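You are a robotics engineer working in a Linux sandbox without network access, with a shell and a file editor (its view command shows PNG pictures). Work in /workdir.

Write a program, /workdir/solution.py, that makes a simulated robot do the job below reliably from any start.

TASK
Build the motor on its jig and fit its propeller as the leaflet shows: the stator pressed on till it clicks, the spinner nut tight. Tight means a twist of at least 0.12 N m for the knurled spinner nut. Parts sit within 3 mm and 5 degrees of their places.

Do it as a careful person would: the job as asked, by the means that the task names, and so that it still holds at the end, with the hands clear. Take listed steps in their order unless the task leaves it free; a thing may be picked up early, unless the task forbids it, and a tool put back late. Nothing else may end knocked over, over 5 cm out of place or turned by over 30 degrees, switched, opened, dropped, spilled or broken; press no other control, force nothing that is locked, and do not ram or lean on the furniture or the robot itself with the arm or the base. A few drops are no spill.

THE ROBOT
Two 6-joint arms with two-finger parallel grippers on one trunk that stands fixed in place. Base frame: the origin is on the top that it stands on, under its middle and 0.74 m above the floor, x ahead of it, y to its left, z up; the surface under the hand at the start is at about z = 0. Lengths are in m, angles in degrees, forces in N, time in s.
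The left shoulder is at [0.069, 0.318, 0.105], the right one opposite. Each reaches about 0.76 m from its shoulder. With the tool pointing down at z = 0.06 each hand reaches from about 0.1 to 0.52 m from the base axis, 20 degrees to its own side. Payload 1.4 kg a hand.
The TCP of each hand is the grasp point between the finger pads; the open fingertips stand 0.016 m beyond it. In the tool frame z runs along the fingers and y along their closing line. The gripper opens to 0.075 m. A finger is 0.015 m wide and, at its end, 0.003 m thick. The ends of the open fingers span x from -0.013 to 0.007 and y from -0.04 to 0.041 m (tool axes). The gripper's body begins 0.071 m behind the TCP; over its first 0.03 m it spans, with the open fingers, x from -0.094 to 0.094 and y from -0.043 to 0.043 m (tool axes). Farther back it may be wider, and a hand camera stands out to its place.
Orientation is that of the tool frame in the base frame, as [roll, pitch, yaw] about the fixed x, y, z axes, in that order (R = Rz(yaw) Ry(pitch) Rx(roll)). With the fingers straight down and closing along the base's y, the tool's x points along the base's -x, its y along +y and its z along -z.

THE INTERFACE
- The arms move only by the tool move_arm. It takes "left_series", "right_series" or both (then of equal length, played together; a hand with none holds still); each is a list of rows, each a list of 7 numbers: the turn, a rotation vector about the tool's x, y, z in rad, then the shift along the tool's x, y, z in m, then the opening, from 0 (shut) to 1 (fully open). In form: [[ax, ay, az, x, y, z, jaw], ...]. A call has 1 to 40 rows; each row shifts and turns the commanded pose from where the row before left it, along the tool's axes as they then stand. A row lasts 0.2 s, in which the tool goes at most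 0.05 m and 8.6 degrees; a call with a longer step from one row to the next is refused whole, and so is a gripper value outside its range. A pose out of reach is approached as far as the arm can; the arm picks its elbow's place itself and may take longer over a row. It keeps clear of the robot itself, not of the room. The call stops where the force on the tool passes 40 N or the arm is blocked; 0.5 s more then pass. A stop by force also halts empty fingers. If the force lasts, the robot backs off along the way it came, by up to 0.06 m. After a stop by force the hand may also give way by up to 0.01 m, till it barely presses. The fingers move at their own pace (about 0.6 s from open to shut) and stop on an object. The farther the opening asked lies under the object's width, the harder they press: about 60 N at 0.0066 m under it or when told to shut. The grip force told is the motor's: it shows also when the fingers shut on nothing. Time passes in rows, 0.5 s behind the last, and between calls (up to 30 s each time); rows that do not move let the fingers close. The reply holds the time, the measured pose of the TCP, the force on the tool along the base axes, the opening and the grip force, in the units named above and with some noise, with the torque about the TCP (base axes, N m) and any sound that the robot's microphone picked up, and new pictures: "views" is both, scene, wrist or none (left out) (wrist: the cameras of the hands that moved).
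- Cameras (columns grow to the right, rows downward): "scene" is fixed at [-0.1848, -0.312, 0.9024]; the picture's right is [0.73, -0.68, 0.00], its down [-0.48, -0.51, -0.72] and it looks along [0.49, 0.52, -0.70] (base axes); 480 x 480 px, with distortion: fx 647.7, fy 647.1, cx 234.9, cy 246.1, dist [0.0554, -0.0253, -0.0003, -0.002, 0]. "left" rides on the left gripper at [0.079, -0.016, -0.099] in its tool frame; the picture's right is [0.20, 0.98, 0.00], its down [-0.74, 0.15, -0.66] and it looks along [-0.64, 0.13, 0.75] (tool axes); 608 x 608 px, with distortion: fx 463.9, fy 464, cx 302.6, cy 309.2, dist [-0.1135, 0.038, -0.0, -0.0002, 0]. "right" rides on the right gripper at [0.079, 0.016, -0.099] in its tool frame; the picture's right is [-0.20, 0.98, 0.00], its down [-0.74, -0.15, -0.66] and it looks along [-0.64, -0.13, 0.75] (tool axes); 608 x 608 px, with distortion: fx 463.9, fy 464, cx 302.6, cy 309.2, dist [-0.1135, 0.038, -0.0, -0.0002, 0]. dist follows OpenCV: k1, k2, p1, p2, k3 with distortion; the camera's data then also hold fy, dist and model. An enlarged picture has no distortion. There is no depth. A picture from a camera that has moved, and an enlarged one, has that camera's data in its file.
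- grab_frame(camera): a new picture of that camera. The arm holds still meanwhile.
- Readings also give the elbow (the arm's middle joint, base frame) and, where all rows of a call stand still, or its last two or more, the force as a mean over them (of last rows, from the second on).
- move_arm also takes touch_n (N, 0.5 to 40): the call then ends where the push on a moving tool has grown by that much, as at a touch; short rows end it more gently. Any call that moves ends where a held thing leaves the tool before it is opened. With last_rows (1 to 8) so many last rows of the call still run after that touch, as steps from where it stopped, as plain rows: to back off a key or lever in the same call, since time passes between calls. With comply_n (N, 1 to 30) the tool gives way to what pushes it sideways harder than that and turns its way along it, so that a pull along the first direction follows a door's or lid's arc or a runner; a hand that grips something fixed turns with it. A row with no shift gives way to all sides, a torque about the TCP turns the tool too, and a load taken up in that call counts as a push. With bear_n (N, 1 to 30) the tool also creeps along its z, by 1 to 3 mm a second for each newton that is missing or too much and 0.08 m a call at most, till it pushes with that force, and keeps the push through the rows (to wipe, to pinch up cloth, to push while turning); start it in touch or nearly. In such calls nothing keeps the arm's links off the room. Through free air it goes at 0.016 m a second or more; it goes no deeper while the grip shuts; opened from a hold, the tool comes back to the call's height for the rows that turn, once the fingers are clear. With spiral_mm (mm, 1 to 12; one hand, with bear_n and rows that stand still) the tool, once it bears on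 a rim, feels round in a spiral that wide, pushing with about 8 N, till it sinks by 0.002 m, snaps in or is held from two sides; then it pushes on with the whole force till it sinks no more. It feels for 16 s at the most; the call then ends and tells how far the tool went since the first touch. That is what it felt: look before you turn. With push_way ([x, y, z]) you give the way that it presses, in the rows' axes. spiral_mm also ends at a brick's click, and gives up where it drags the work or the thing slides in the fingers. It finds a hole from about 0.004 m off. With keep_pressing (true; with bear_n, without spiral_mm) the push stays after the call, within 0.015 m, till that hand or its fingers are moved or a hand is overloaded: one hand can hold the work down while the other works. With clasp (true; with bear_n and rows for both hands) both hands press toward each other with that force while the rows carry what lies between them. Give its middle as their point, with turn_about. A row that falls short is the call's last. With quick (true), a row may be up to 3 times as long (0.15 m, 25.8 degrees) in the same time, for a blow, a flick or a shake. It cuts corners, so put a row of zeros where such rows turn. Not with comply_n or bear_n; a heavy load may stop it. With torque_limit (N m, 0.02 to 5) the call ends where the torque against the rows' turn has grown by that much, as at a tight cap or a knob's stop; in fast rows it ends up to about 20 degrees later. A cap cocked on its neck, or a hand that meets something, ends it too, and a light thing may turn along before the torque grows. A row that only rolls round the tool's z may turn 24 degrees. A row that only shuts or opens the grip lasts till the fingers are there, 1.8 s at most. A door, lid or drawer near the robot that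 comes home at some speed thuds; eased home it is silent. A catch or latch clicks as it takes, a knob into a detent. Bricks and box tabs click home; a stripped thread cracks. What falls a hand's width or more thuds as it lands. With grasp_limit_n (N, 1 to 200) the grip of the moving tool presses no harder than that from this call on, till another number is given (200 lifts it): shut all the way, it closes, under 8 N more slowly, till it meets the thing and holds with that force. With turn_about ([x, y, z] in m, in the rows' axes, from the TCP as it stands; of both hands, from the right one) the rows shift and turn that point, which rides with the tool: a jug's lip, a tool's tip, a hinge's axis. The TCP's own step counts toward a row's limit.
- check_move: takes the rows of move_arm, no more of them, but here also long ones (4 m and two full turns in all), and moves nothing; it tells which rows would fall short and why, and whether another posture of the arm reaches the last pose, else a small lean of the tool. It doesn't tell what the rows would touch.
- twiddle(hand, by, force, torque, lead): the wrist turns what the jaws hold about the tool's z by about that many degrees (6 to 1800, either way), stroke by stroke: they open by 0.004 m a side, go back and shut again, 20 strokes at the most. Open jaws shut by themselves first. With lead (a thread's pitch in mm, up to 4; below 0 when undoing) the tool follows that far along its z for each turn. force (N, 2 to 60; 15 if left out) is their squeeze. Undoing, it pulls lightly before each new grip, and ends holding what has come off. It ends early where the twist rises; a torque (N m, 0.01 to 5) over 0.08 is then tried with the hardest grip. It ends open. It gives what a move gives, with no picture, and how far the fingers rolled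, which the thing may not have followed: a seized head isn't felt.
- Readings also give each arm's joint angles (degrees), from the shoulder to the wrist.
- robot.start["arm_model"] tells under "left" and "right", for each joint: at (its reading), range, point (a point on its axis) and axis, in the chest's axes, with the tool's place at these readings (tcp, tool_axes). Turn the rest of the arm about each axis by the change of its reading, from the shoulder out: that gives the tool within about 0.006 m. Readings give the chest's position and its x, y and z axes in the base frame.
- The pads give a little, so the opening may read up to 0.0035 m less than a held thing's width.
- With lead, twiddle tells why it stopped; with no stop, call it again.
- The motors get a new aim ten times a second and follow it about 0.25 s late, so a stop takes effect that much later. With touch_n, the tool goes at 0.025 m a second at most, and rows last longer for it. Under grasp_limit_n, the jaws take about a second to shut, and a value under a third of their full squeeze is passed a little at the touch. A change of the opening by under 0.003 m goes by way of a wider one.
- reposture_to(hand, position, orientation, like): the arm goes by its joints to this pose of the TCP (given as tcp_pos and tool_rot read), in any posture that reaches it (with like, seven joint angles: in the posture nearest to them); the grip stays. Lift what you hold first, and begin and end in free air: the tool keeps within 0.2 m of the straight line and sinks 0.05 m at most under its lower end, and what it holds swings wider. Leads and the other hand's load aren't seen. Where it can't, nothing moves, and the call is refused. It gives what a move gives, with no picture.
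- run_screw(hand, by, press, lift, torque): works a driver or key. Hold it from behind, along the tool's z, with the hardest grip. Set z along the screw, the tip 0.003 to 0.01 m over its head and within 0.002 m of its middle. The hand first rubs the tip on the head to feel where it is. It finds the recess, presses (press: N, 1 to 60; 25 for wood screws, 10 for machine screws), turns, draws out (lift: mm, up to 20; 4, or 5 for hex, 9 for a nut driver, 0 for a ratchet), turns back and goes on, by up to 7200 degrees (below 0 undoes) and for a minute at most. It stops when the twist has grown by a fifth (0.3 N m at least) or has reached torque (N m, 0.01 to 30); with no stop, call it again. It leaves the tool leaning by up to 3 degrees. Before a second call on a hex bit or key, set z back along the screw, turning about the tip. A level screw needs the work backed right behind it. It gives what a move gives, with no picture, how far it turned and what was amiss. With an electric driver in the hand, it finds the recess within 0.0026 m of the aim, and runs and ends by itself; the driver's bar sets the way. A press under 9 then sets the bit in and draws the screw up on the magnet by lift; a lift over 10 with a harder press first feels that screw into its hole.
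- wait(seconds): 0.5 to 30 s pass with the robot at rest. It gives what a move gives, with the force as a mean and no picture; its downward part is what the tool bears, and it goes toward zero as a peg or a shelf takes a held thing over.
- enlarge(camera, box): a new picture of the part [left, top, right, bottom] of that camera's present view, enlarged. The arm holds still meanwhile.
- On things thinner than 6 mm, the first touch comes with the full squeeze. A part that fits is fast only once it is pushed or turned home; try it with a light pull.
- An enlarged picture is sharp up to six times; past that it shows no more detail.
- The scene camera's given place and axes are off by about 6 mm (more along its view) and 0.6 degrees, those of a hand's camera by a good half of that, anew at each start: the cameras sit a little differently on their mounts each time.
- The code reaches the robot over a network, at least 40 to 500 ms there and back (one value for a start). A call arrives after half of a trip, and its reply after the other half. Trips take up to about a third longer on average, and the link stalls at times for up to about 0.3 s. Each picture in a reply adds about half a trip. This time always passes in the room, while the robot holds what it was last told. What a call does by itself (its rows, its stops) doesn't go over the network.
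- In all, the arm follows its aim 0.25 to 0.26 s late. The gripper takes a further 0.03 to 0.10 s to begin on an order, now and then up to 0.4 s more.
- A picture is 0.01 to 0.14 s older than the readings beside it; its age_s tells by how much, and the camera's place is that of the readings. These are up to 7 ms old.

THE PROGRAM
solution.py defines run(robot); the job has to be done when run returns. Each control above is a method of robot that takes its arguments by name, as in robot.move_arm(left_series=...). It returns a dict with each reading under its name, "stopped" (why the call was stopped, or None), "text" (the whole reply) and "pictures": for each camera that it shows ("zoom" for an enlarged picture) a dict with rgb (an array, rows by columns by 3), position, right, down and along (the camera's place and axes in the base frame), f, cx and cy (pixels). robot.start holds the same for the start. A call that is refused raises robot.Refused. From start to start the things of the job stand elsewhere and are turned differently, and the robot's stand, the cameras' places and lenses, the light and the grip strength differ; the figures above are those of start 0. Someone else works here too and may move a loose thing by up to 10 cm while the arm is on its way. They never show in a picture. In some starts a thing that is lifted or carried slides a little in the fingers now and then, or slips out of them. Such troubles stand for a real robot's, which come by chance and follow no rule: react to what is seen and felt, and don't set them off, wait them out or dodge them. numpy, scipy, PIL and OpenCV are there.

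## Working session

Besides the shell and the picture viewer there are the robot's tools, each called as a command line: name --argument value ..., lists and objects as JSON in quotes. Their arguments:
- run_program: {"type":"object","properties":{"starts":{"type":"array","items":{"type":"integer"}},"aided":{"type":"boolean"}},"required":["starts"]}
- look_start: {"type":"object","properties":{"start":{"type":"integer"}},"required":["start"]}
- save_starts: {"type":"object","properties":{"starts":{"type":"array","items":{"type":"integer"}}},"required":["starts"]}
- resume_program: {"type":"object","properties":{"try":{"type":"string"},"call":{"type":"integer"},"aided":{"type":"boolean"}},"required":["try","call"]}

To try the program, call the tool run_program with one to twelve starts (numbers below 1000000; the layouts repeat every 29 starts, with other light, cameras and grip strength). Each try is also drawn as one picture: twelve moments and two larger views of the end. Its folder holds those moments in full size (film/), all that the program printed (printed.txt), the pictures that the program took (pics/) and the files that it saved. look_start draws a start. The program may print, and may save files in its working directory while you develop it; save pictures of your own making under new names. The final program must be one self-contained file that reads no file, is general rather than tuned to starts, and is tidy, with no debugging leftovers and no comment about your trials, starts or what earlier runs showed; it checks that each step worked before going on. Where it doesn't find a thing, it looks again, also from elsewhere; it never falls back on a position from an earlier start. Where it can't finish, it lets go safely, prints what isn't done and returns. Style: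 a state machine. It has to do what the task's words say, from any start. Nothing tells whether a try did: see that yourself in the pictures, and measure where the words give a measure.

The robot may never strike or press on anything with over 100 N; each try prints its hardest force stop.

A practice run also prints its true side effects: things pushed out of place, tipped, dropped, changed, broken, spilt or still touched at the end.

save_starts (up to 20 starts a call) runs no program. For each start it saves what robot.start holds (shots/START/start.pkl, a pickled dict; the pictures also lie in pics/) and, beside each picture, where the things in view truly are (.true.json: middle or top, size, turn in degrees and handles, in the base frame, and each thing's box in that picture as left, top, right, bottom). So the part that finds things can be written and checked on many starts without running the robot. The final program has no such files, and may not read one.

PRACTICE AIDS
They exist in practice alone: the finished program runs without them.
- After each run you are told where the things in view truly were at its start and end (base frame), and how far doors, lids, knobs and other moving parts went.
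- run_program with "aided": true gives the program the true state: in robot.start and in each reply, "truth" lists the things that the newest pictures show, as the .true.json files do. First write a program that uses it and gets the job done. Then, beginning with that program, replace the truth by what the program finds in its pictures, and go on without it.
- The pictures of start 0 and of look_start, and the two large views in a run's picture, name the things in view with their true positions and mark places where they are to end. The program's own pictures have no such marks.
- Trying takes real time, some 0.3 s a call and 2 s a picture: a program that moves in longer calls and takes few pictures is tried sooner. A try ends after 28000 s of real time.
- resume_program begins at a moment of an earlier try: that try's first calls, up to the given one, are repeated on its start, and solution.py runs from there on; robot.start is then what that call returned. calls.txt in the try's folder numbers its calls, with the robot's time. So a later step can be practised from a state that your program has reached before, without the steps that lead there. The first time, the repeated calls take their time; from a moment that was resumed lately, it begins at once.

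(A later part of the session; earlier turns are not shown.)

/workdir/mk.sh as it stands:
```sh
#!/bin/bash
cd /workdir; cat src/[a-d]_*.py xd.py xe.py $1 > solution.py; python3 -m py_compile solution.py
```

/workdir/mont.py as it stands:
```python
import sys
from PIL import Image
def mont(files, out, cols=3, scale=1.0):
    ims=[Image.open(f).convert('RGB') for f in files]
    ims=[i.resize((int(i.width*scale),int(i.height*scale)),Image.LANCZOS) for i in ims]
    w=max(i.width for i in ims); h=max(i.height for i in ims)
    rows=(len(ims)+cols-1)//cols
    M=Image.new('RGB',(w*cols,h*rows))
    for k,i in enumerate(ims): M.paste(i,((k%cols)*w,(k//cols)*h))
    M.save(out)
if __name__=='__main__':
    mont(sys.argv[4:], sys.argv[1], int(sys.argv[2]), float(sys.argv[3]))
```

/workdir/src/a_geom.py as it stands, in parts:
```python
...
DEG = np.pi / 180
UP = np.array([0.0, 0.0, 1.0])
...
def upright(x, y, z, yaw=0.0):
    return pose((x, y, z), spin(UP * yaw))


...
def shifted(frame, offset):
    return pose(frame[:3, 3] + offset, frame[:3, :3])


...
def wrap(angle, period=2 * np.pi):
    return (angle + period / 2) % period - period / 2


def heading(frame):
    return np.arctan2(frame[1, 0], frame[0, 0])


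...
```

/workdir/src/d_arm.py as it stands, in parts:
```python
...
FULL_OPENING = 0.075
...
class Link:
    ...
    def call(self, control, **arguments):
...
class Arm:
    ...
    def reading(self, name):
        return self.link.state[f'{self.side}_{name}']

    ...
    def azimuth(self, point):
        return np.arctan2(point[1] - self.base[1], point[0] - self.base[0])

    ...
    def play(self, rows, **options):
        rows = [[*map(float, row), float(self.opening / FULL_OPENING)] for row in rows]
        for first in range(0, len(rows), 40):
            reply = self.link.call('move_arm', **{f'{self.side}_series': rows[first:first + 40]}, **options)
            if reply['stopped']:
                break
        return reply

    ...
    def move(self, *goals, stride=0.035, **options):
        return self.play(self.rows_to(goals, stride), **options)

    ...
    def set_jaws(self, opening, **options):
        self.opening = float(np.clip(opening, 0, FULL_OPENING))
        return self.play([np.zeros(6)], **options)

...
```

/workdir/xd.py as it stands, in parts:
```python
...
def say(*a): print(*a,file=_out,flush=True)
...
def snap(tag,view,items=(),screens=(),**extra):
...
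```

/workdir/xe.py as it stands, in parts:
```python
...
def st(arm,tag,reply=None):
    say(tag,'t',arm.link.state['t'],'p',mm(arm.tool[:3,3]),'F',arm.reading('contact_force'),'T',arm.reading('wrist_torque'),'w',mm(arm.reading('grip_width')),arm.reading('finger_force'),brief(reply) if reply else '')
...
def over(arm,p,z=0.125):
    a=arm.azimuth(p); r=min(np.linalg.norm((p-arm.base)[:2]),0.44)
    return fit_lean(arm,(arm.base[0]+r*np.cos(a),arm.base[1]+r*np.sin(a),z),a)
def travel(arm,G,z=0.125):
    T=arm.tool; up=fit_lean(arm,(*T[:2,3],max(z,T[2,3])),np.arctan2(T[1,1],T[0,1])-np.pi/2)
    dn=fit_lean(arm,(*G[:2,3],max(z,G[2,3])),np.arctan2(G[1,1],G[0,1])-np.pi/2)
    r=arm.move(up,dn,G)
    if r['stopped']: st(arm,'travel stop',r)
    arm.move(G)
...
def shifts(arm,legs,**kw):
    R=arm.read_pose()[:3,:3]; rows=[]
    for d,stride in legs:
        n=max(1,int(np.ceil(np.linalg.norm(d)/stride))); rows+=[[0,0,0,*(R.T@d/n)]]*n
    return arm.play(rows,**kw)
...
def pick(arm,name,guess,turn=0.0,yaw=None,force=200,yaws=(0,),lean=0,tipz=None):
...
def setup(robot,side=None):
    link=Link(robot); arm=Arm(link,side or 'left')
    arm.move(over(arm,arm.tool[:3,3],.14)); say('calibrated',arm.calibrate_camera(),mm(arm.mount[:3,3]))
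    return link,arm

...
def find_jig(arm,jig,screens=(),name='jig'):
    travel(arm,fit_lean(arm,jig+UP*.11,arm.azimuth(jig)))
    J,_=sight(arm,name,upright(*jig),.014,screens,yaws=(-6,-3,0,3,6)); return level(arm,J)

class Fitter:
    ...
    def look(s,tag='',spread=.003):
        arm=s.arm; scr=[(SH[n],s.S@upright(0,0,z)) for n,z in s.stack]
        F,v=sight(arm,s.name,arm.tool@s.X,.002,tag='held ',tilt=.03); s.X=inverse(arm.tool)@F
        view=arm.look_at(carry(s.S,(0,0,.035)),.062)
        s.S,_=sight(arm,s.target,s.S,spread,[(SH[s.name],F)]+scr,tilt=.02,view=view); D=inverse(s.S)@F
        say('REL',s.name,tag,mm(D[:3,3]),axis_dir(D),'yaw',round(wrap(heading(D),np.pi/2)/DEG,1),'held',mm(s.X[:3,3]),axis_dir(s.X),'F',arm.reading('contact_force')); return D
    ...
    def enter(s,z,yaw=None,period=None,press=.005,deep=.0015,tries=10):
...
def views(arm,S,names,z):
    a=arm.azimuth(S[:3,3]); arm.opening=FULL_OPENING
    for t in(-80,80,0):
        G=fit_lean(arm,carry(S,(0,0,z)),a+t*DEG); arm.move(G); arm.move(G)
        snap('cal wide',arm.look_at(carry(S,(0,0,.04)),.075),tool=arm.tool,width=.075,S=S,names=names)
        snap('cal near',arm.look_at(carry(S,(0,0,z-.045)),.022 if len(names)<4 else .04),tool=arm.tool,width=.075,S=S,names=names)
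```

```bash
cd /workdir && d=$(ls -d runs/* | tail -1); echo $d; grep -vE "^  see (held|  seat)" $d/out.txt | cut -c1-250; tail -1 $d/calls.txt
```

```text
runs/015_start0
calibrated False [ 79.2 -17.  -99.4]
  see  seat [326.1 304.1   3.2] tilt [ 1.2 -1.8] yaw -4.2 sup 0.47 0.86 moved [-1.9  4.1  3.2]
  offsets [ 0.    0.    0.   -1.24 -1.85  0.  ] tilt now [ 0. -0.]
===== bell
  see  bell [295.8 449.2   2.3] tilt [ 0.7 -0.4] yaw -60.4 sup 0.28 0.99 moved [ 3.8 -4.8  2.3]
  see  bell [293.1 448.2  10.6] tilt [1.3 0.1] yaw -59.9 sup 0.3 0.87 moved [-2.7 -1.   8.3]
    lower [ -2.   -0.7 -34.6] [  0.9   0.4 -31.9] [  2.8   1.5 -27.6] [  5.5   2.5 -34.7] [  1.5   0.1 -31.9] [  6.    3.5 -34.3] [  3.5   2.5 -32.5] [  9.6   6.3 -35. ]
  see  bell [289.4 445.5  10.7] tilt [1.7 0.4] yaw -58.7 sup 0.19 0.87 moved [-3.6 -2.8  0. ]
  in tool [ 3.6  0.9 62. ]
shut t 316.2 p [302.4 453.1  69.2] F [0.0, -0.8, 22.6] T [-0.1, -0.01, 0.03] w 5.9 37.0 stops so far: 4, the hardest at 42 N
lifted t 317.7 p [303.6 453.   69.6] F [-2.8, -0.9, 12.3] T [-0.06, -0.02, -0.03] w 5.9 36.8 stops so far: 4, the hardest at 42 N
  held [20.2  0.8 57.6] axis [-10.4  -1.6]
  see  seat [331.9 297.    1.3] tilt [-0.1 -0.8] yaw -4.2 sup 0.61 0.41 moved [-0.1  1.7 -1. ]
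REL bell arrive [-4.9 -1.3 73.9] [1.2 1.5] yaw 2.6 held [22.6  0.9 57.6] [-10.8  -1.4] F [2.6, 0.3, -0.2]
  see  seat [331.9 297.2   2. ] tilt [-0.  -0.9] yaw -4.1 sup 0.6 0.4 moved [-0.1  0.2  0.7]
REL bell hover [-1.7 -1.1 69.3] [-0.4  1.1] yaw 3.0 held [25.  -0.1 56.7] [-10.9  -1.3] F [2.1, 0.5, 2.0]
  see  seat [332.  297.1   1.9] tilt [-0.1 -0.9] yaw -4.2 sup 0.57 0.44 moved [ 0.1 -0.1 -0.1]
REL bell tap0 stops so far: 4, the hardest at 42 N [ 1.7 -2.  52.7] [-0.5  0.6] yaw 2.8 held [23.7 -2.  57.7] [-11.1  -1.8] F [1.2, 0.1, 0.9]
bear 4 t 334.7 p [351.1 297.6  88.4] F [-0.1, 0.4, 2.5] T [-0.05, 0.01, 0.01] w 5.9 36.4 stops so far: 4, the hardest at 42 N
  see  seat [331.7 297.    1.6] tilt [-0.1 -1. ] yaw -4.1 sup 0.46 0.66 moved [-0.2 -0.1 -0.3]
REL bell  [ 8.1 -2.8 26.3] [-0.8  0.5] yaw 3.3 held [24.1 -3.1 56.9] [-11.2  -1.9] F [-0.1, 0.4, 2.5]
bear 8 t 337.9 p [351.9 300.   87.2] F [0.6, 0.3, 9.5] T [-0.08, 0.03, 0.01] w 5.9 37.3 stops so far: 4, the hardest at 42 N
  see  seat [331.6 296.1   1. ] tilt [-0.1 -0.8] yaw -4.2 sup 0.45 0.67 moved [-0.1 -0.9 -0.6]
REL bell  [ 9.4 -0.8 26.2] [-1.8 -0.2] yaw 2.1 held [23.6 -5.4 56.3] [-10.5  -1.4] F [0.6, 0.3, 9.5]
unload t 339.3 p [351.8 300.5  87.5] F [-2.9, 0.5, 3.3] T [-0.02, -0.04, 0.0] w 5.9 37.4 stops so far: 4, the hardest at 42 N
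open t 340.5 p [352.5 299.7  84.5] F [-0.7, -0.2, 0.7] T [0.03, 0.02, -0.02] w 69.3 0.1 stops so far: 4, the hardest at 42 N
290 355.9 s enlarge
```

View /workdir/runs/015_start0/film.png

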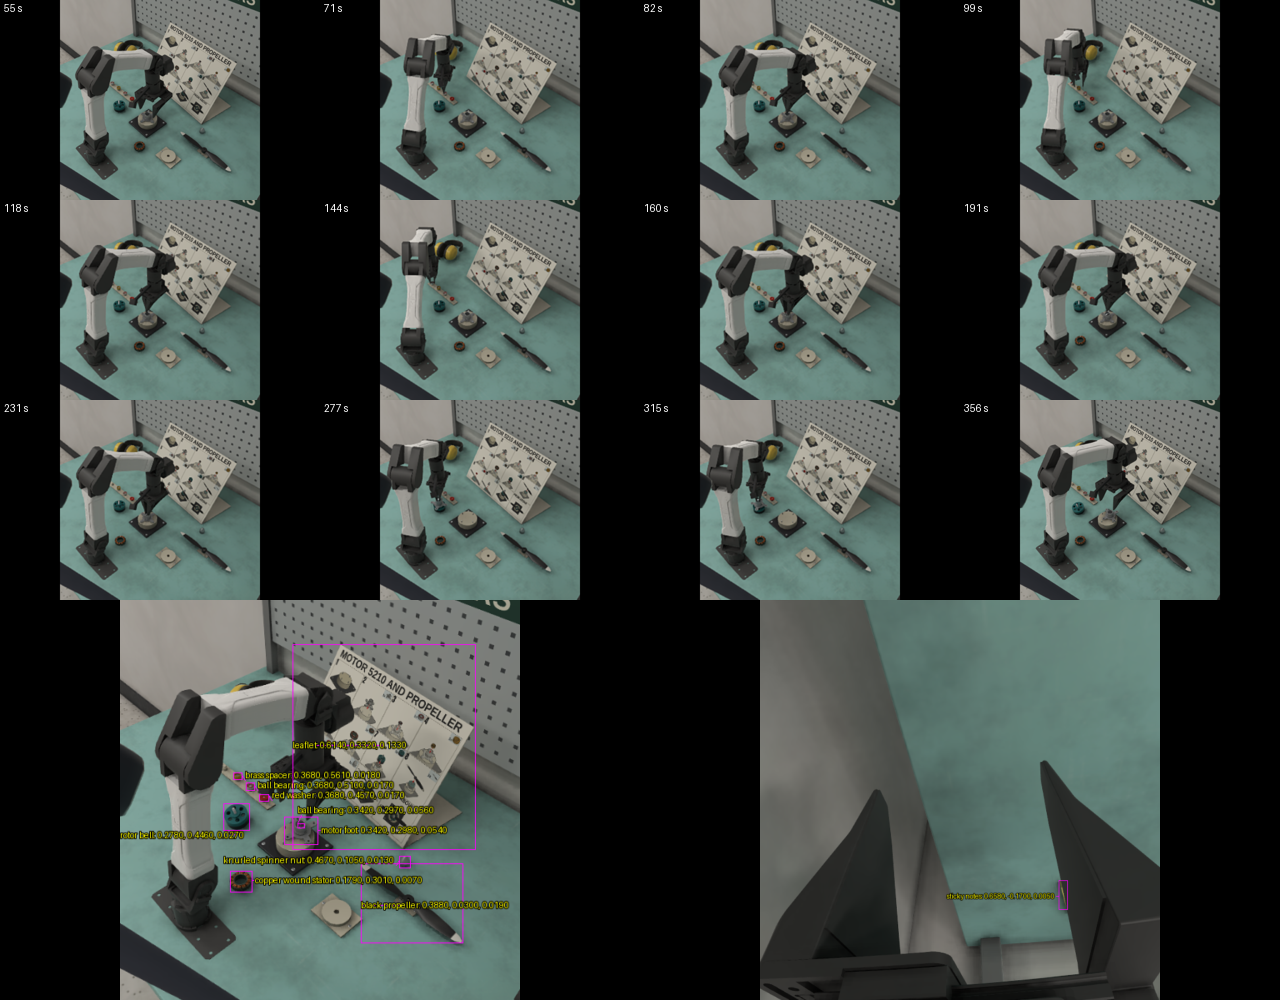

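```bash
cd /workdir/runs; for d in 010 014 015; do echo $d; sed -n '1p;20p;55p;56p;57p;60p;100p;230p' ${d}_start0/calls.txt | tr '\n' ';'; echo; done; cd 015_start0; python3 /workdir/mont.py /workdir/v/b.png 4 0.6 s00[1-4]*.jpg
```

```text
010
1 0.1 s grab_frame;20 22.7 s move_arm;55 66.7 s enlarge;
014
1 0.1 s grab_frame;20 22.7 s move_arm;55 55.5 s enlarge;56 55.7 s grab_frame;57 56.8 s move_arm;60 57.9 s enlarge;100 97.5 s move_arm;230 243.8 s enlarge;
015
1 0.1 s grab_frame;20 22.7 s move_arm;55 55.5 s enlarge;56 55.7 s grab_frame;57 56.8 s move_arm;60 57.9 s enlarge;100 96.9 s move_arm;230 248.5 s enlarge;
```

View /workdir/v/b.png

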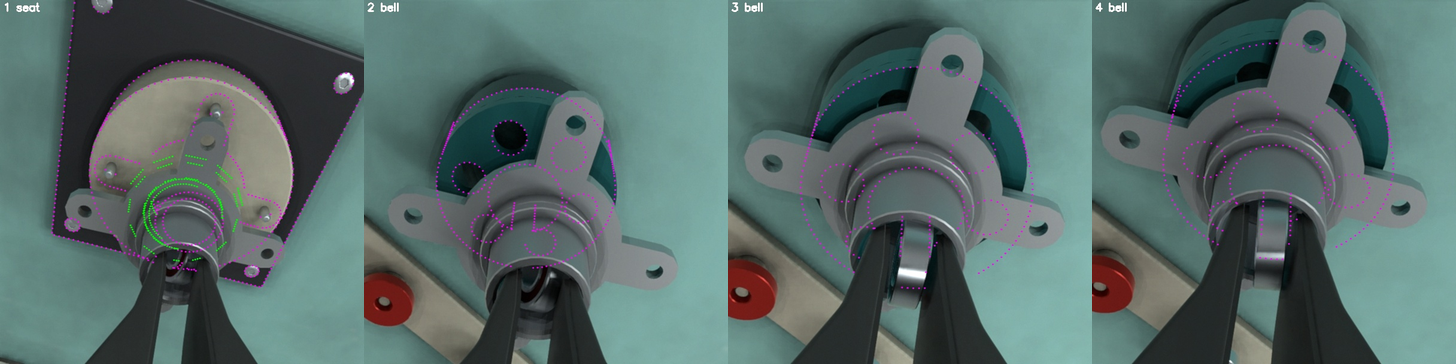

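```bash
cd /workdir
cat >> xe.py <<'E'
def unload(arm):
    for _ in range(4):
        f=arm.reading('contact_force')[2]
        if f<3: break
        r=shifts(arm,[(UP*f*1e-3,.006)]); st(arm,'unload',r)
def where(link,arm,name,t):
    c=np.array(t['centre']); arm.opening=FULL_OPENING; travel(arm,over(arm,c))
    for u in link.call('grab_frame',camera=arm.side)['truth']:
        if u['name']==t['name'] and np.linalg.norm(np.array(u['centre'])-c)<(.02 if name=='bearing' else .2): t=u
    return upright(*t['centre'][:2],.014 if name in('bearing','spacer','washer','propeller') else 0,t['yaw']*DEG)
E
cat > e12.py <<'E'
def run(robot):
    T={t['name'].split()[-1]:t for t in robot.start['truth']}
    jig=np.array(T['propeller']['centre'])+[-0.06,0.27,-0.019]
    link,arm=setup(robot); S=find_jig(arm,jig); stack=[]
    def release(w,up,F=None):
        unload(arm); r=arm.set_jaws(w); st(arm,'open',r); arm.move(shifted(arm.tool,UP*up))
    def bear(f,n):
        r=arm.play([np.zeros(6)]*8,bear_n=n); st(arm,f'bear {n}',r); return f.look()
    say('===== foot'); g=where(link,arm,'foot',T['foot']); az=arm.azimuth(g[:3,3])
    f=Fitter(arm,'foot',pick(arm,'foot',g,yaw=az+wrap(heading(g)-az,np.pi/4),yaws=(-6,-3,0,3,6)),S,target='jig')
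    f.enter(.043,period=(np.pi/2,0),press=.007,deep=.003); bear(f,4); release(.04,.03); S=f.S
    for name,y in(('bearing',.209),('spacer',.261),('bearing',.313)):
        say('=====',name)
        f=Fitter(arm,name,pick(arm,name,upright(jig[0]+.04,jig[1]+y,.014)),S)
        f.enter(.063); S=f.S; release(.026,.025)
    say('===== stator'); g=where(link,arm,'stator',T['stator'])
    f=Fitter(arm,'stator',pick(arm,'stator',g,yaws=(-6,-3,0,3,6)),S)
    f.enter(.063); bear(f,3); bear(f,5); bear(f,10); release(.06,.04); stack=[('stator',.046)]
    say('===== bell'); g=where(link,arm,'bell',T['bell'])
    f=Fitter(arm,'bell',pick(arm,'bell',g,yaws=range(0,60,5)),S,stack)
    f.enter(.065,press=.012,deep=.008); bear(f,3); zb=bear(f,7)[2,3]; release(.07,.055); views(arm,f.S,['bell']*4,.13); stack+=[('bell',zb)]
    say('===== prop',zb); g=where(link,arm,'propeller',T['propeller']); g=upright(*g[:3,3],0)
    f=Fitter(arm,'propeller',pick(arm,'propeller',g,yaw=-np.pi/2,yaws=(-4,)),S,stack)
    f.enter(zb+.053,yaw=-np.pi/2+heading(S),press=.007,deep=.004); bear(f,3); zp=bear(f,5)[2,3]; release(.035,.04); views(arm,f.S,['propeller']*4,.135); stack+=[('propeller',zp)]
    say('===== washer',zp)
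    f=Fitter(arm,'washer',pick(arm,'washer',upright(jig[0]+.04,jig[1]+.157,.014)),S,stack)
    f.enter(zb+.053,press=.007,deep=.004); bear(f,3); zw=bear(f,5)[2,3]; release(.035,.03); views(arm,f.S,['washer']*3,.135); stack+=[('washer',zw)]
    say('===== nut',zw); g=where(link,arm,'nut',T['nut'])
    f=Fitter(arm,'nut',pick(arm,'nut',g),S,stack)
    f.enter(zb+.053,press=.005,deep=.001,tries=5); f.look()
    for k in range(4):
        r=link.call('twiddle',hand=arm.side,by=720,force=15,torque=.2,lead=1.0); arm.opening=arm.reading('grip_width'); st(arm,'twiddle'); say(r['text']); f.look()
        snap('wide',arm.look())
    arm.set_jaws(.04); arm.move(shifted(arm.tool,UP*.03)); views(arm,f.S,['nut']*3,.15)
E
./mk.sh e12.py
```

```text
(no output)
```

run_program --starts '[0,29]' --aided true

```text
start 0: the program ran to its end; ended at 711 s after 457 calls; force stops 0; side effects: none; picture: runs/016_start0/film.png
truly, at the start (base frame, m): motor foot middle [0.279, 0.699, 0.014], turned 156.0 degrees; ball bearing middle [0.368, 0.613, 0.017], turned -90.0 degrees; ball bearing middle [0.368, 0.509, 0.017], turned -90.0 degrees; brass spacer middle [0.368, 0.561, 0.018], turned -90.0 degrees; rotor bell middle [0.292, 0.454, 0.027], turned -116.0 degrees; black propeller middle [0.388, 0.03, 0.019], turned -90.0 degrees; red washer middle [0.368, 0.457, 0.017], turned -90.0 degrees; copper wound stator middle [0.218, 0.225, 0.007], turned -7.0 degrees; knurled spinner nut middle [0.467, 0.105, 0.013], turned 108.0 degrees; sticky notes middle [0.658, -0.17, 0.005], turned -78.0 degrees; ear defenders middle [0.618, 0.78, 0.041], turned -70.0 degrees
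truly, at the end (base frame, m): motor foot middle [0.328, 0.3, 0.049], turned 90.0 degrees; rotor bell middle [0.327, 0.3, 0.064], turned -89.0 degrees; black propeller middle [0.327, 0.3, 0.077], turned -36.0 degrees; red washer middle [0.328, 0.3, 0.084], turned -60.0 degrees; copper wound stator middle [0.328, 0.3, 0.053], turned 17.0 degrees; knurled spinner nut middle [0.327, 0.3, 0.104], turned -173.0 degrees; leaflet middle [0.614, 0.332, 0.133], turned -96.0 degrees; sticky notes middle [0.658, -0.17, 0.005], turned -78.0 degrees

start 29: the program ran to its end; ended at 712 s after 400 calls; force stops 0; side effects: none; picture: runs/016_start29/film.png
truly, at the start (base frame, m): motor foot middle [0.279, 0.699, 0.014], turned 156.0 degrees; ball bearing middle [0.368, 0.613, 0.017], turned -90.0 degrees; ball bearing middle [0.368, 0.509, 0.017], turned -90.0 degrees; brass spacer middle [0.368, 0.561, 0.018], turned -90.0 degrees; rotor bell middle [0.292, 0.454, 0.027], turned -116.0 degrees; black propeller middle [0.388, 0.03, 0.019], turned -90.0 degrees; red washer middle [0.368, 0.457, 0.017], turned -90.0 degrees; copper wound stator middle [0.218, 0.225, 0.007], turned -7.0 degrees; knurled spinner nut middle [0.467, 0.105, 0.013], turned 108.0 degrees; sticky notes middle [0.658, -0.17, 0.005], turned -78.0 degrees; ear defenders middle [0.618, 0.78, 0.041], turned -70.0 degrees
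truly, at the end (base frame, m): motor foot middle [0.328, 0.3, 0.049], turned 90.0 degrees; rotor bell middle [0.327, 0.3, 0.064], turned -170.0 degrees; black propeller middle [0.326, 0.3, 0.077], turned -96.0 degrees; red washer middle [0.327, 0.3, 0.084], turned -126.0 degrees; copper wound stator middle [0.328, 0.3, 0.053], turned 17.0 degrees; knurled spinner nut middle [0.327, 0.3, 0.104], turned 20.0 degrees; leaflet middle [0.614, 0.332, 0.133], turned -96.0 degrees; sticky notes middle [0.658, -0.17, 0.005], turned -78.0 degrees
```

```bash
cd /workdir; d=runs/016_start0; grep -vE "^  see|^  in tool|^lifted|^left_|^right_|^chest" $d/out.txt | cut -c1-220; tail -1 $d/calls.txt
```

```text
calibrated True [ 78.3 -15.1 -96.9]
  offsets [ 0.    0.    0.   -1.17 -1.93  0.  ] tilt now [ 0. -0.]
===== foot
    lower [ 1.2 -0.1  1.6] [ 0.8 -0.7 -4.1] [ 0.7 -0.2 -1.3] [ 0.9 -0.   1.2] [-0.5  1.1 -1.1]
shut t 28.6 p [283.3 692.3  36.1] F [-0.1, -0.7, 0.0] T [0.0, -0.01, 0.03] w 23.8 59.4 
  held [ 0.6  0.2 32.8] axis [-3.  -0.6]
REL foot arrive [ 0.5  1.  54.3] [-0.1 -0.1] yaw 0.2 held [ 0.6  0.2 32.8] [-3.  -0.6] F [2.5, -0.6, 0.7]
REL foot hover [ 2.3 -1.1 50.3] [-1.   0.3] yaw -0.4 held [ 0.6  0.2 32.8] [-3.  -0.5] F [0.3, 0.6, 0.9]
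REL foot tap0  [-1.5 -1.1 38.4] [-0.5 -0.6] yaw 0.2 held [ 1.8 -0.7 31.1] [-3.4 -1.5] F [-0.3, -0.2, 0.7]
bear 4 t 48.2 p [331.2 295.5  67.9] F [1.7, 0.6, 4.4] T [-0.01, 0.16, -0.02] w 23.7 60.3 
REL foot  [-0.4 -0.2 35.8] [-0.9  0.4] yaw -0.5 held [ 0.7  0.2 32.7] [-3.2 -0.5] F [1.7, 0.6, 4.4]
unload t 49.5 p [331.1 295.6  68.1] F [-0.8, 0.6, 2.3] T [0.02, 0.08, 0.02] w 23.7 60.3 
open t 50.6 p [331.  295.5  67.7] F [-0.9, 0.5, 0.9] T [-0.03, 0.03, -0.02] w 39.7 0.1 
===== bearing
    lower [-1.  -0.6 -3.6] [-0.9 -0.6 -2.2] [-0.7 -0.4 -0.9] [-1.  -0.5  0.5]
shut t 62.1 p [371.5 503.9  31. ] F [-0.3, 0.5, 0.9] T [-0.01, 0.01, -0.01] w 17.8 59.9 
  held [ 0.2 -0.2 16.4] axis [0.4 2. ]
REL bearing arrive [ 0.5 -0.5 74.3] [-0.2 -0. ] yaw -31.0 held [ 0.2 -0.2 16.4] [0.3 2. ] F [2.5, 1.1, 0.9]
REL bearing hover [ 1.9  0.8 66.6] [-0.2 -0.2] yaw -31.1 held [ 0.2 -0.2 16.5] [0.3 1.9] F [-0.3, -0.8, 1.4]
REL bearing tap0  [ 0.2  0.3 62.4] [-0.  -0.3] yaw -31.1 held [ 0.2 -0.2 16.5] [0.3 1.7] F [3.8, 0.4, 7.2]
REL bearing tap1  [-1.1 -0.4 62.3] [ 0.3 -0.3] yaw -31.0 held [ 0.  -0.2 16.7] [0.4 1.8] F [2.5, -0.5, 5.1]
REL bearing tap2  [ 0.3  0.1 62.6] [ 0.2 -0.4] yaw -31.2 held [ 0.2 -0.2 16.4] [0.2 1.7] F [0.6, -0.2, 4.0]
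REL bearing tap3  [ 0.3  0.3 62.6] [ 0.3 -0.5] yaw -31.2 held [ 0.3 -0.2 16.4] [0.2 1.6] F [2.5, 0.1, 6.6]
REL bearing tap4  [-0.6  0.3 62.5] [ 0.4 -0.5] yaw -31.1 held [ 0.1 -0.2 16.6] [0.3 1.7] F [2.5, -0.1, 6.5]
REL bearing tap5  [-0.3  0.1 62.5] [ 0.2 -0.6] yaw -31.0 held [ 0.1 -0.2 16.5] [0.3 1.6] F [4.5, -0.3, 5.9]
REL bearing tap6  [-0.2  0.2 62.5] [ 0.2 -0.6] yaw -31.0 held [ 0.2 -0.2 16.5] [0.3 1.6] F [2.2, 0.9, 5.6]
REL bearing tap7  [-0.8 -0.4 62.5] [ 0.4 -0.7] yaw -31.0 held [ 0.2 -0.2 16.5] [0.2 1.5] F [2.1, -0.5, 4.9]
REL bearing tap8  [-0.5  0.1 62.4] [ 0.2 -0.7] yaw -31.0 held [ 0.1 -0.2 16.6] [0.3 1.5] F [0.8, -0.3, 3.4]
REL bearing tap9  [-0.5  0.8 62.5] [ 0.3 -0.7] yaw -31.1 held [ 0.1 -0.2 16.6] [0.3 1.5] F [2.7, 0.8, 5.3]
unload t 112.0 p [331.5 296.5  78.9] F [-1.7, -0.1, 2.2] T [-0.08, -0.02, 0.02] w 17.8 59.9 
open t 113.0 p [331.5 296.3  79.1] F [0.5, -0.1, 0.5] T [0.03, 0.02, -0.04] w 26.4 0.1 
===== spacer
    lower [-0.7 -0.6 -4.4] [-1.1  1.  -0. ]
shut t 123.1 p [372.3 555.2  33.4] F [1.3, 1.6, 1.0] T [-0.07, 0.0, 0.01] w 17.0 59.9 
  held [-0.3  0.1 19. ] axis [ 0.2 -1.4]
REL spacer arrive [-1.  -1.2 76. ] [ 0.1 -0.4] yaw -36.6 held [-0.4  0.2 19.1] [ 0.4 -1.6] F [1.7, -1.2, 0.3]
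REL spacer hover [ 1.4  2.2 66.8] [ 0.1 -0.1] yaw -36.7 held [-0.4  0.2 19.1] [ 0.4 -1.6] F [-0.2, 0.2, 0.4]
REL spacer tap0  [ 0.1 -0.1 60.2] [1.1 0.7] yaw -36.7 held [-0.2  0.1 18.9] [-0.5 -1. ] F [1.8, 0.0, 3.0]
unload t 139.3 p [331.7 295.9  78.5] F [0.9, 0.3, 1.2] T [-0.05, -0.01, -0.01] w 17.0 59.6 
open t 140.4 p [330.9 295.6  78.7] F [0.2, 0.6, 0.7] T [-0.03, -0.01, -0.01] w 26.0 0.1 
===== bearing
    lower [-1.4  1.  -0.4]
shut t 150.0 p [370.8 607.6  33. ] F [2.9, 2.5, -0.4] T [-0.03, 0.02, 0.05] w 17.5 59.3 
  held [-0.3 -0.  17.2] axis [-1.4 -0.7]
REL bearing arrive [-0.  -1.8 74.1] [ 0.5 -0.5] yaw -41.8 held [-0.3  0.  17.1] [-1.5 -1. ] F [2.5, -0.1, 0.7]
REL bearing hover [-0.3  4.4 67.4] [-0.1 -0. ] yaw -42.0 held [-0.3 -0.  17.2] [-1.5 -0.9] F [1.7, 1.0, 0.9]
REL bearing tap0  [-0.4  0.1 61.8] [-0.3  0.1] yaw -42.0 held [-0.4  0.  17.4] [-1.4 -1. ] F [2.8, 0.5, 3.7]
REL bearing tap1  [-0.4  0.  61.9] [-0.4  0.1] yaw -42.1 held [-0.4  0.  17.3] [-1.4 -1. ] F [1.2, 0.2, 2.7]
REL bearing tap2  [-0.3  0.  61.7] [-0.4  0.2] yaw -42.1 held [-0.4  0.  17.4] [-1.4 -0.9] F [2.2, 0.6, 3.2]
REL bearing tap3  [-0.2  0.  61.9] [-0.5  0.3] yaw -42.1 held [-0.4  0.  17.3] [-1.3 -1. ] F [1.4, 0.6, 1.4]
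REL bearing tap4  [ 0.3  0.2 62.8] [-0.5  0.3] yaw -42.1 held [-0.3 -0.  17.2] [-1.4 -0.9] F [0.1, 0.7, 1.9]
REL bearing tap5  [-0.2 -0.3 62.2] [-0.3  0.2] yaw -42.1 held [-0.3  0.  17.1] [-1.5 -1. ] F [-0.1, 0.2, 0.7]
REL bearing tap6  [ 0.3 -0.3 62.5] [-0.4  0.4] yaw -42.0 held [-0.3 -0.  17.2] [-1.4 -0.9] F [0.4, -0.1, 1.4]
REL bearing tap7  [ 1.9  0.2 63.5] [-0.8  0.3] yaw -42.2 held [-0.3  0.  17.1] [-1.4 -1. ] F [1.6, 0.8, 4.6]
REL bearing tap8  [-0.2  0.2 62.5] [-0.4  0.4] yaw -42.1 held [-0.3 -0.  17.2] [-1.4 -0.9] F [1.2, -0.1, 2.5]
REL bearing tap9  [ 1.   0.3 63.6] [-0.6  0.3] yaw -42.1 held [-0.2  0.  17.1] [-1.4 -1. ] F [2.0, 0.0, 3.1]
unload t 201.0 p [332.2 296.1  80.1] F [-0.9, 0.8, -0.4] T [-0.02, -0.04, -0.01] w 17.4 60.1 
open t 202.0 p [332.5 296.   79.9] F [0.9, 1.0, 1.0] T [-0.02, 0.04, -0.05] w 26.1 0.0 
===== stator
    lower [-0.5 -0.8 -3.6] [-0.8 -0.3 -0.3]
shut t 214.7 p [222.2 219.5  19.4] F [-0.5, 1.1, 2.0] T [-0.11, -0.02, -0.05] w 43.0 60.0 
  held [-0.1  0.  19.3] axis [-0.1  0.4]
REL stator arrive [-0.2 -3.6 74.2] [0.1 0.1] yaw 17.3 held [-0.1  0.  19.3] [-0.1  0.4] F [-1.6, 0.3, -1.1]
REL stator hover [ 1.4  3.6 68.2] [0.3 0.1] yaw 17.5 held [-0.2  0.  19.3] [-0.   0.3] F [0.1, -0.1, -0.4]
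REL stator tap0  [-0.3  1.7 62.5] [0.2 0.1] yaw 17.6 held [-0.2  0.  19.3] [-0.   0.3] F [2.0, 1.6, 5.4]
REL stator tap1  [-0.9 -0.2 62.7] [0.4 0.2] yaw 17.6 held [-0.2  0.  19.3] [-0.   0.4] F [2.7, 0.4, 6.8]
REL stator tap2  [-0.9 -0.8 62.6] [0.3 0.1] yaw 17.6 held [-0.1  0.  19.3] [-0.   0.4] F [2.7, 1.7, 4.9]
REL stator tap3  [ 0.1 -0.1 62.6] [0.2 0.1] yaw 17.5 held [-0.2  0.  19.3] [-0.   0.3] F [2.2, 1.1, 5.7]
REL stator tap4  [ 0.1 -0.4 62.5] [0.1 0.1] yaw 17.5 held [-0.1  0.  19.3] [-0.   0.3] F [0.9, 0.1, 4.8]
REL stator tap5  [-0.7 -0.3 62.5] [ 0.1 -0. ] yaw 17.5 held [-0.2  0.  19.4] [0.  0.2] F [1.5, 1.1, 4.0]
REL stator tap6  [-1.2 -0.4 62.6] [0.4 0. ] yaw 17.5 held [-0.1  0.  19.2] [-0.1  0.3] F [1.6, 0.2, 5.0]
REL stator tap7  [ 0.2 -0.8 62.4] [ 0.1 -0.1] yaw 17.6 held [-0.2  0.  19.4] [-0.   0.3] F [2.1, 0.8, 5.3]
REL stator tap8  [-1.1 -0.5 62.7] [0.5 0. ] yaw 17.4 held [-0.1 -0.  19.2] [-0.1  0.4] F [2.0, -0.5, 3.1]
REL stator tap9  [-0.3 -0.2 59.8] [ 0.2 -0. ] yaw 17.5 held [-0.2  0.  19.4] [0.  0.4] F [0.0, 0.1, 1.1]
bear 3 t 266.2 p [332.  295.3  65.1] F [1.1, 0.4, 4.0] T [-0.05, -0.02, -0.01] w 42.9 59.3 
REL stator  [-0.2 -0.1 46.6] [0.1 0.1] yaw 17.3 held [-0.1 -0.  19.3] [-0.   0.4] F [1.1, 0.4, 4.0]
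bear 5 t 269.0 p [332.3 295.2  64.3] F [2.5, -0.5, 5.9] T [-0.03, -0.02, -0.01] w 42.9 60.1 heard: snap
REL stator  [ 0.1  0.1 45.5] [ 0.9 -0.5] yaw 17.8 held [-0.4  0.1 19.5] [-0.8 -0.3] F [2.5, -0.5, 5.9]
bear 10 t 271.7 p [332.3 295.4  64.1] F [3.5, 0.2, 10.2] T [0.03, 0.23, -0.03] w 42.9 59.7 
REL stator  [-0.1 -0.  45.7] [-0.1  0.2] yaw 17.4 held [-0.  -0.  19.2] [-0.3  0.4] F [3.5, 0.2, 10.2]
unload t 273.3 p [331.8 295.3  64.5] F [-2.2, 0.3, 3.4] T [0.02, 0.04, 0.0] w 42.9 59.6 
unload t 274.1 p [331.3 295.3  64.7] F [-1.8, 1.3, 0.0] T [-0.01, 0.03, -0.04] w 42.9 60.1 
open t 275.1 p [331.3 295.5  64.8] F [-1.9, 0.0, -1.0] T [0.01, -0.06, 0.03] w 60.1 0.0 
===== bell
    lower [-1.7 -0.5 -4.3] [-2.  -0.8 -0.9] [-0.2  0.9  2. ] [0.5 0.7 0.6]
shut t 293.5 p [294.8 449.6  31.6] F [-0.8, 0.5, 0.0] T [-0.03, 0.01, -0.03] w 52.9 60.1 
  held [-1.2  0.2 29.1] axis [ 0.3 -0.3]
REL bell arrive [-0.3 -0.2 77.7] [-0.1 -0.3] yaw 29.7 held [-1.1  0.2 29. ] [ 0.2 -0.4] F [2.1, 0.7, -0.5]
REL bell hover [ 0.5  2.4 66.9] [-0.1  0.3] yaw 29.8 held [-1.2  0.2 29.1] [ 0.3 -0.3] F [-0.4, 0.7, -0.1]
REL bell tap0  [-0.5 -0.1 52.5] [0.  0.6] yaw 29.9 held [-1.   0.2 28.9] [ 0.1 -0.3] F [-0.5, 1.3, 1.1]
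bear 3 t 311.3 p [331.  295.2  68.2] F [1.4, 0.6, 4.3] T [0.0, 0.03, -0.02] w 52.9 59.6 
REL bell  [-0.2 -0.1 39.8] [-0.1  0.6] yaw 29.9 held [-1.1  0.2 29. ] [ 0.2 -0.3] F [1.4, 0.6, 4.3]
bear 7 t 314.2 p [331.  295.4  68.1] F [3.4, 0.8, 9.0] T [0.02, 0.01, 0.02] w 52.9 59.5 
REL bell  [-0.2 -0.1 39.8] [-0.3  0.6] yaw 29.9 held [-1.1  0.2 29. ] [ 0.2 -0.3] F [3.4, 0.8, 9.0]
unload t 315.8 p [330.4 295.6  68.5] F [-1.6, -0.5, 0.8] T [0.05, -0.01, 0.02] w 52.9 60.7 
open t 316.9 p [330.3 295.8  68.6] F [-1.3, 0.2, 0.3] T [-0.01, -0.01, 0.06] w 70.1 0.1 
===== prop 0.03980788956370676
    lower [-0.9  0.9 -3.6] [-1.4  1.2 -2.4] [-0.4  1.   0.9] [-0.7 -0.5  1.6] [-0.1 -1.2  0.2]
shut t 351.3 p [391.7  20.3  29. ] F [2.3, -2.7, 1.7] T [0.0, 0.06, -0.01] w 20.6 59.9 
  held [-1.3  0.1 14.1] axis [1.7 0.4]
REL propeller arrive [ -3.4   1.4 104.4] [-0.1  0.1] yaw -4.2 held [-1.3  0.1 14.1] [1.7 0.4] F [1.7, -0.3, 1.4]
REL propeller hover [-0.5  1.4 95.6] [-0.1 -0. ] yaw -4.3 held [-1.3  0.1 14. ] [1.7 0.4] F [0.7, 0.4, 2.9]
REL propeller tap0  [-0.3  1.4 89.9] [-0.3 -0.1] yaw -4.2 held [-1.3  0.1 14.1] [1.7 0.3] F [2.0, -1.5, 5.8]
REL propeller tap1  [ 0.   0.3 87.1] [-0.4 -0.1] yaw -4.2 held [-1.4  0.2 14.2] [1.7 0.2] F [0.2, -0.1, 1.0]
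bear 3 t 373.8 p [334.8 293.9  87.3] F [0.6, -1.4, 5.7] T [-0.07, 0.09, 0.01] w 20.6 59.8 
REL propeller  [-0.4  0.3 73.9] [0.3 0.2] yaw -4.2 held [-1.2 -0.1 13.7] [2.1 1. ] F [0.6, -1.4, 5.7]
bear 5 t 376.5 p [334.9 293.7  87.2] F [0.0, -1.0, 7.0] T [-0.11, 0.06, 0.01] w 20.6 59.6 
REL propeller  [-0.7  0.6 74.3] [1.2 0.3] yaw -4.3 held [-0.9 -0.4 13.3] [2.2 2. ] F [0.0, -1.0, 7.0]
unload t 378.1 p [334.6 293.8  87.6] F [-0.5, 0.4, 1.1] T [-0.07, -0.04, 0.01] w 20.6 59.5 
open t 379.1 p [334.7 293.9  87.6] F [-0.7, -0.2, -0.1] T [-0.01, -0.01, 0.0] w 34.7 0.1 
===== washer 0.07430910837141891
    lower [-0.7 -0.5 -4.2] [-0.5  0.5 -0.3]
shut t 402.1 p [372.2 451.8  30.4] F [-2.0, -0.8, 0.9] T [0.02, -0.01, -0.03] w 20.0 60.3 
  held [-0.  -0.1 17.3] axis [0.3 1.6]
REL washer arrive [ -0.   -1.  104.6] [0.1 0.1] yaw -23.3 held [ 0.3 -0.1 16.9] [0.  1.6] F [4.5, 0.3, 0.5]
REL washer hover [ 0.8  1.1 98.3] [-0.4  0.1] yaw -23.7 held [ 0.3 -0.1 16.8] [-0.1  1.6] F [1.5, -0.1, 0.4]
REL washer tap0  [-0.8  0.8 85.2] [-0.2  0. ] yaw -23.8 held [ 0.4 -0.2 16.7] [-0.1  1.6] F [1.4, 0.0, 0.2]
bear 3 t 419.4 p [331.9 296.3  98.4] F [2.5, -0.3, 4.6] T [-0.02, 0.03, -0.02] w 19.9 60.2 
REL washer  [-0.6  0.6 82. ] [-0.4 -0. ] yaw -23.8 held [ 0.4 -0.1 16.7] [-0.   1.5] F [2.5, -0.3, 4.6]
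bear 5 t 422.2 p [331.7 296.1  98.2] F [3.0, 0.1, 6.9] T [-0.03, 0.04, 0.0] w 19.9 59.7 
REL washer  [-0.6  0.6 81.8] [-0.6  0. ] yaw -23.9 held [ 0.3 -0.1 16.9] [-0.1  1.6] F [3.0, 0.1, 6.9]
unload t 423.8 p [331.4 296.6  98.7] F [-1.7, -0.3, -0.5] T [0.01, 0.01, -0.02] w 19.9 60.2 
open t 424.8 p [331.4 296.9  98.7] F [-0.7, -0.4, -0.1] T [-0.04, 0.02, 0.01] w 34.9 0.1 
===== nut 0.08179656586470828
    lower [ 1.5 -1.4  4.4] [ 0.1  0.1 -2.6] [-0.4  0.7 -2.5] [-1.   0.9 -0.4]
shut t 454.7 p [468.9  96.6  22.8] F [-3.2, 1.8, 0.2] T [0.03, 0.01, -0.01] w 20.9 60.2 
  held [-1.1  0.  24.9] axis [ 0.  -0.9]
REL nut arrive [  0.2   0.2 104.7] [-0.2 -1.6] yaw -43.0 held [-2.1  0.8 23.9] [ 0.4 -2.4] F [2.8, -0.9, 0.5]
REL nut hover [-2.7  2.3 98.2] [-0.4  0.3] yaw -42.7 held [-0.6  0.4 21.2] [ 0.9 -2.2] F [1.3, 1.7, 0.5]
REL nut tap0  [ 0.9  1.1 90.6] [-1.2  0. ] yaw -42.7 held [-0.4  0.3 20.9] [ 0.9 -2. ] F [0.6, -0.1, 1.2]
REL nut  [ 0.7  1.  91. ] [0.2 1.5] yaw -42.8 held [-0.1  0.1 20.6] [-0.6 -0.7] F [0.6, -0.1, 1.2]
twiddle t 534.9 p [332.9 296.7 103.2] F [1.9, -1.0, 0.4] T [0.01, 0.02, 0.05] w 74.8 0.0 
t: 534.9
fingers rolled: 115.0
strokes: 4
REL nut  [-0.8  3.  81.6] [-1.3  2.8] yaw 32.7 held [-0.8  1.9 21.8] [-0.  -2.6] F [1.9, -1.0, 0.4]
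twiddle t 614.9 p [333.  299.2 102.9] F [2.0, 0.5, 0.5] T [-0.03, -0.03, 0.0] w 74.8 0.0 
t: 614.9
fingers rolled: 60.0
strokes: 3
REL nut  [-0.5  4.  81.1] [-1.6  3.6] yaw 34.4 held [-2.1  2.  22. ] [ 0.6 -3.2] F [2.0, 0.5, 0.5]
twiddle t 692.0 p [334.1 293.5 132.6] F [1.3, 0.8, 1.3] T [0.02, 0.03, -0.01] w 0.0 0.0 
t: 692.0
fingers rolled: 139.0
strokes: 2
stopped: the grip shut on nothing
REL nut  [  3.5  -1.3 107.1] [0.2 5.4] yaw 12.7 held [-1.5  4.3 22.5] [ 0.8 -3.4] F [1.3, 0.8, 1.3]
twiddle t 694.9 p [334.  293.5 132.5] F [0.8, 0.2, 0.2] T [0.02, 0.02, -0.01] w 0.0 0.0 
t: 694.9
fingers rolled: 0.0
strokes: 0
stopped: the jaws are shut, and hold nothing
REL nut  [  4.2  -1.7 111.1] [-1.1  4.1] yaw 12.5 held [-0.1  6.1 21.9] [ 0.3 -3.1] F [0.8, 0.2, 0.2]
457 710.7 s enlarge
```

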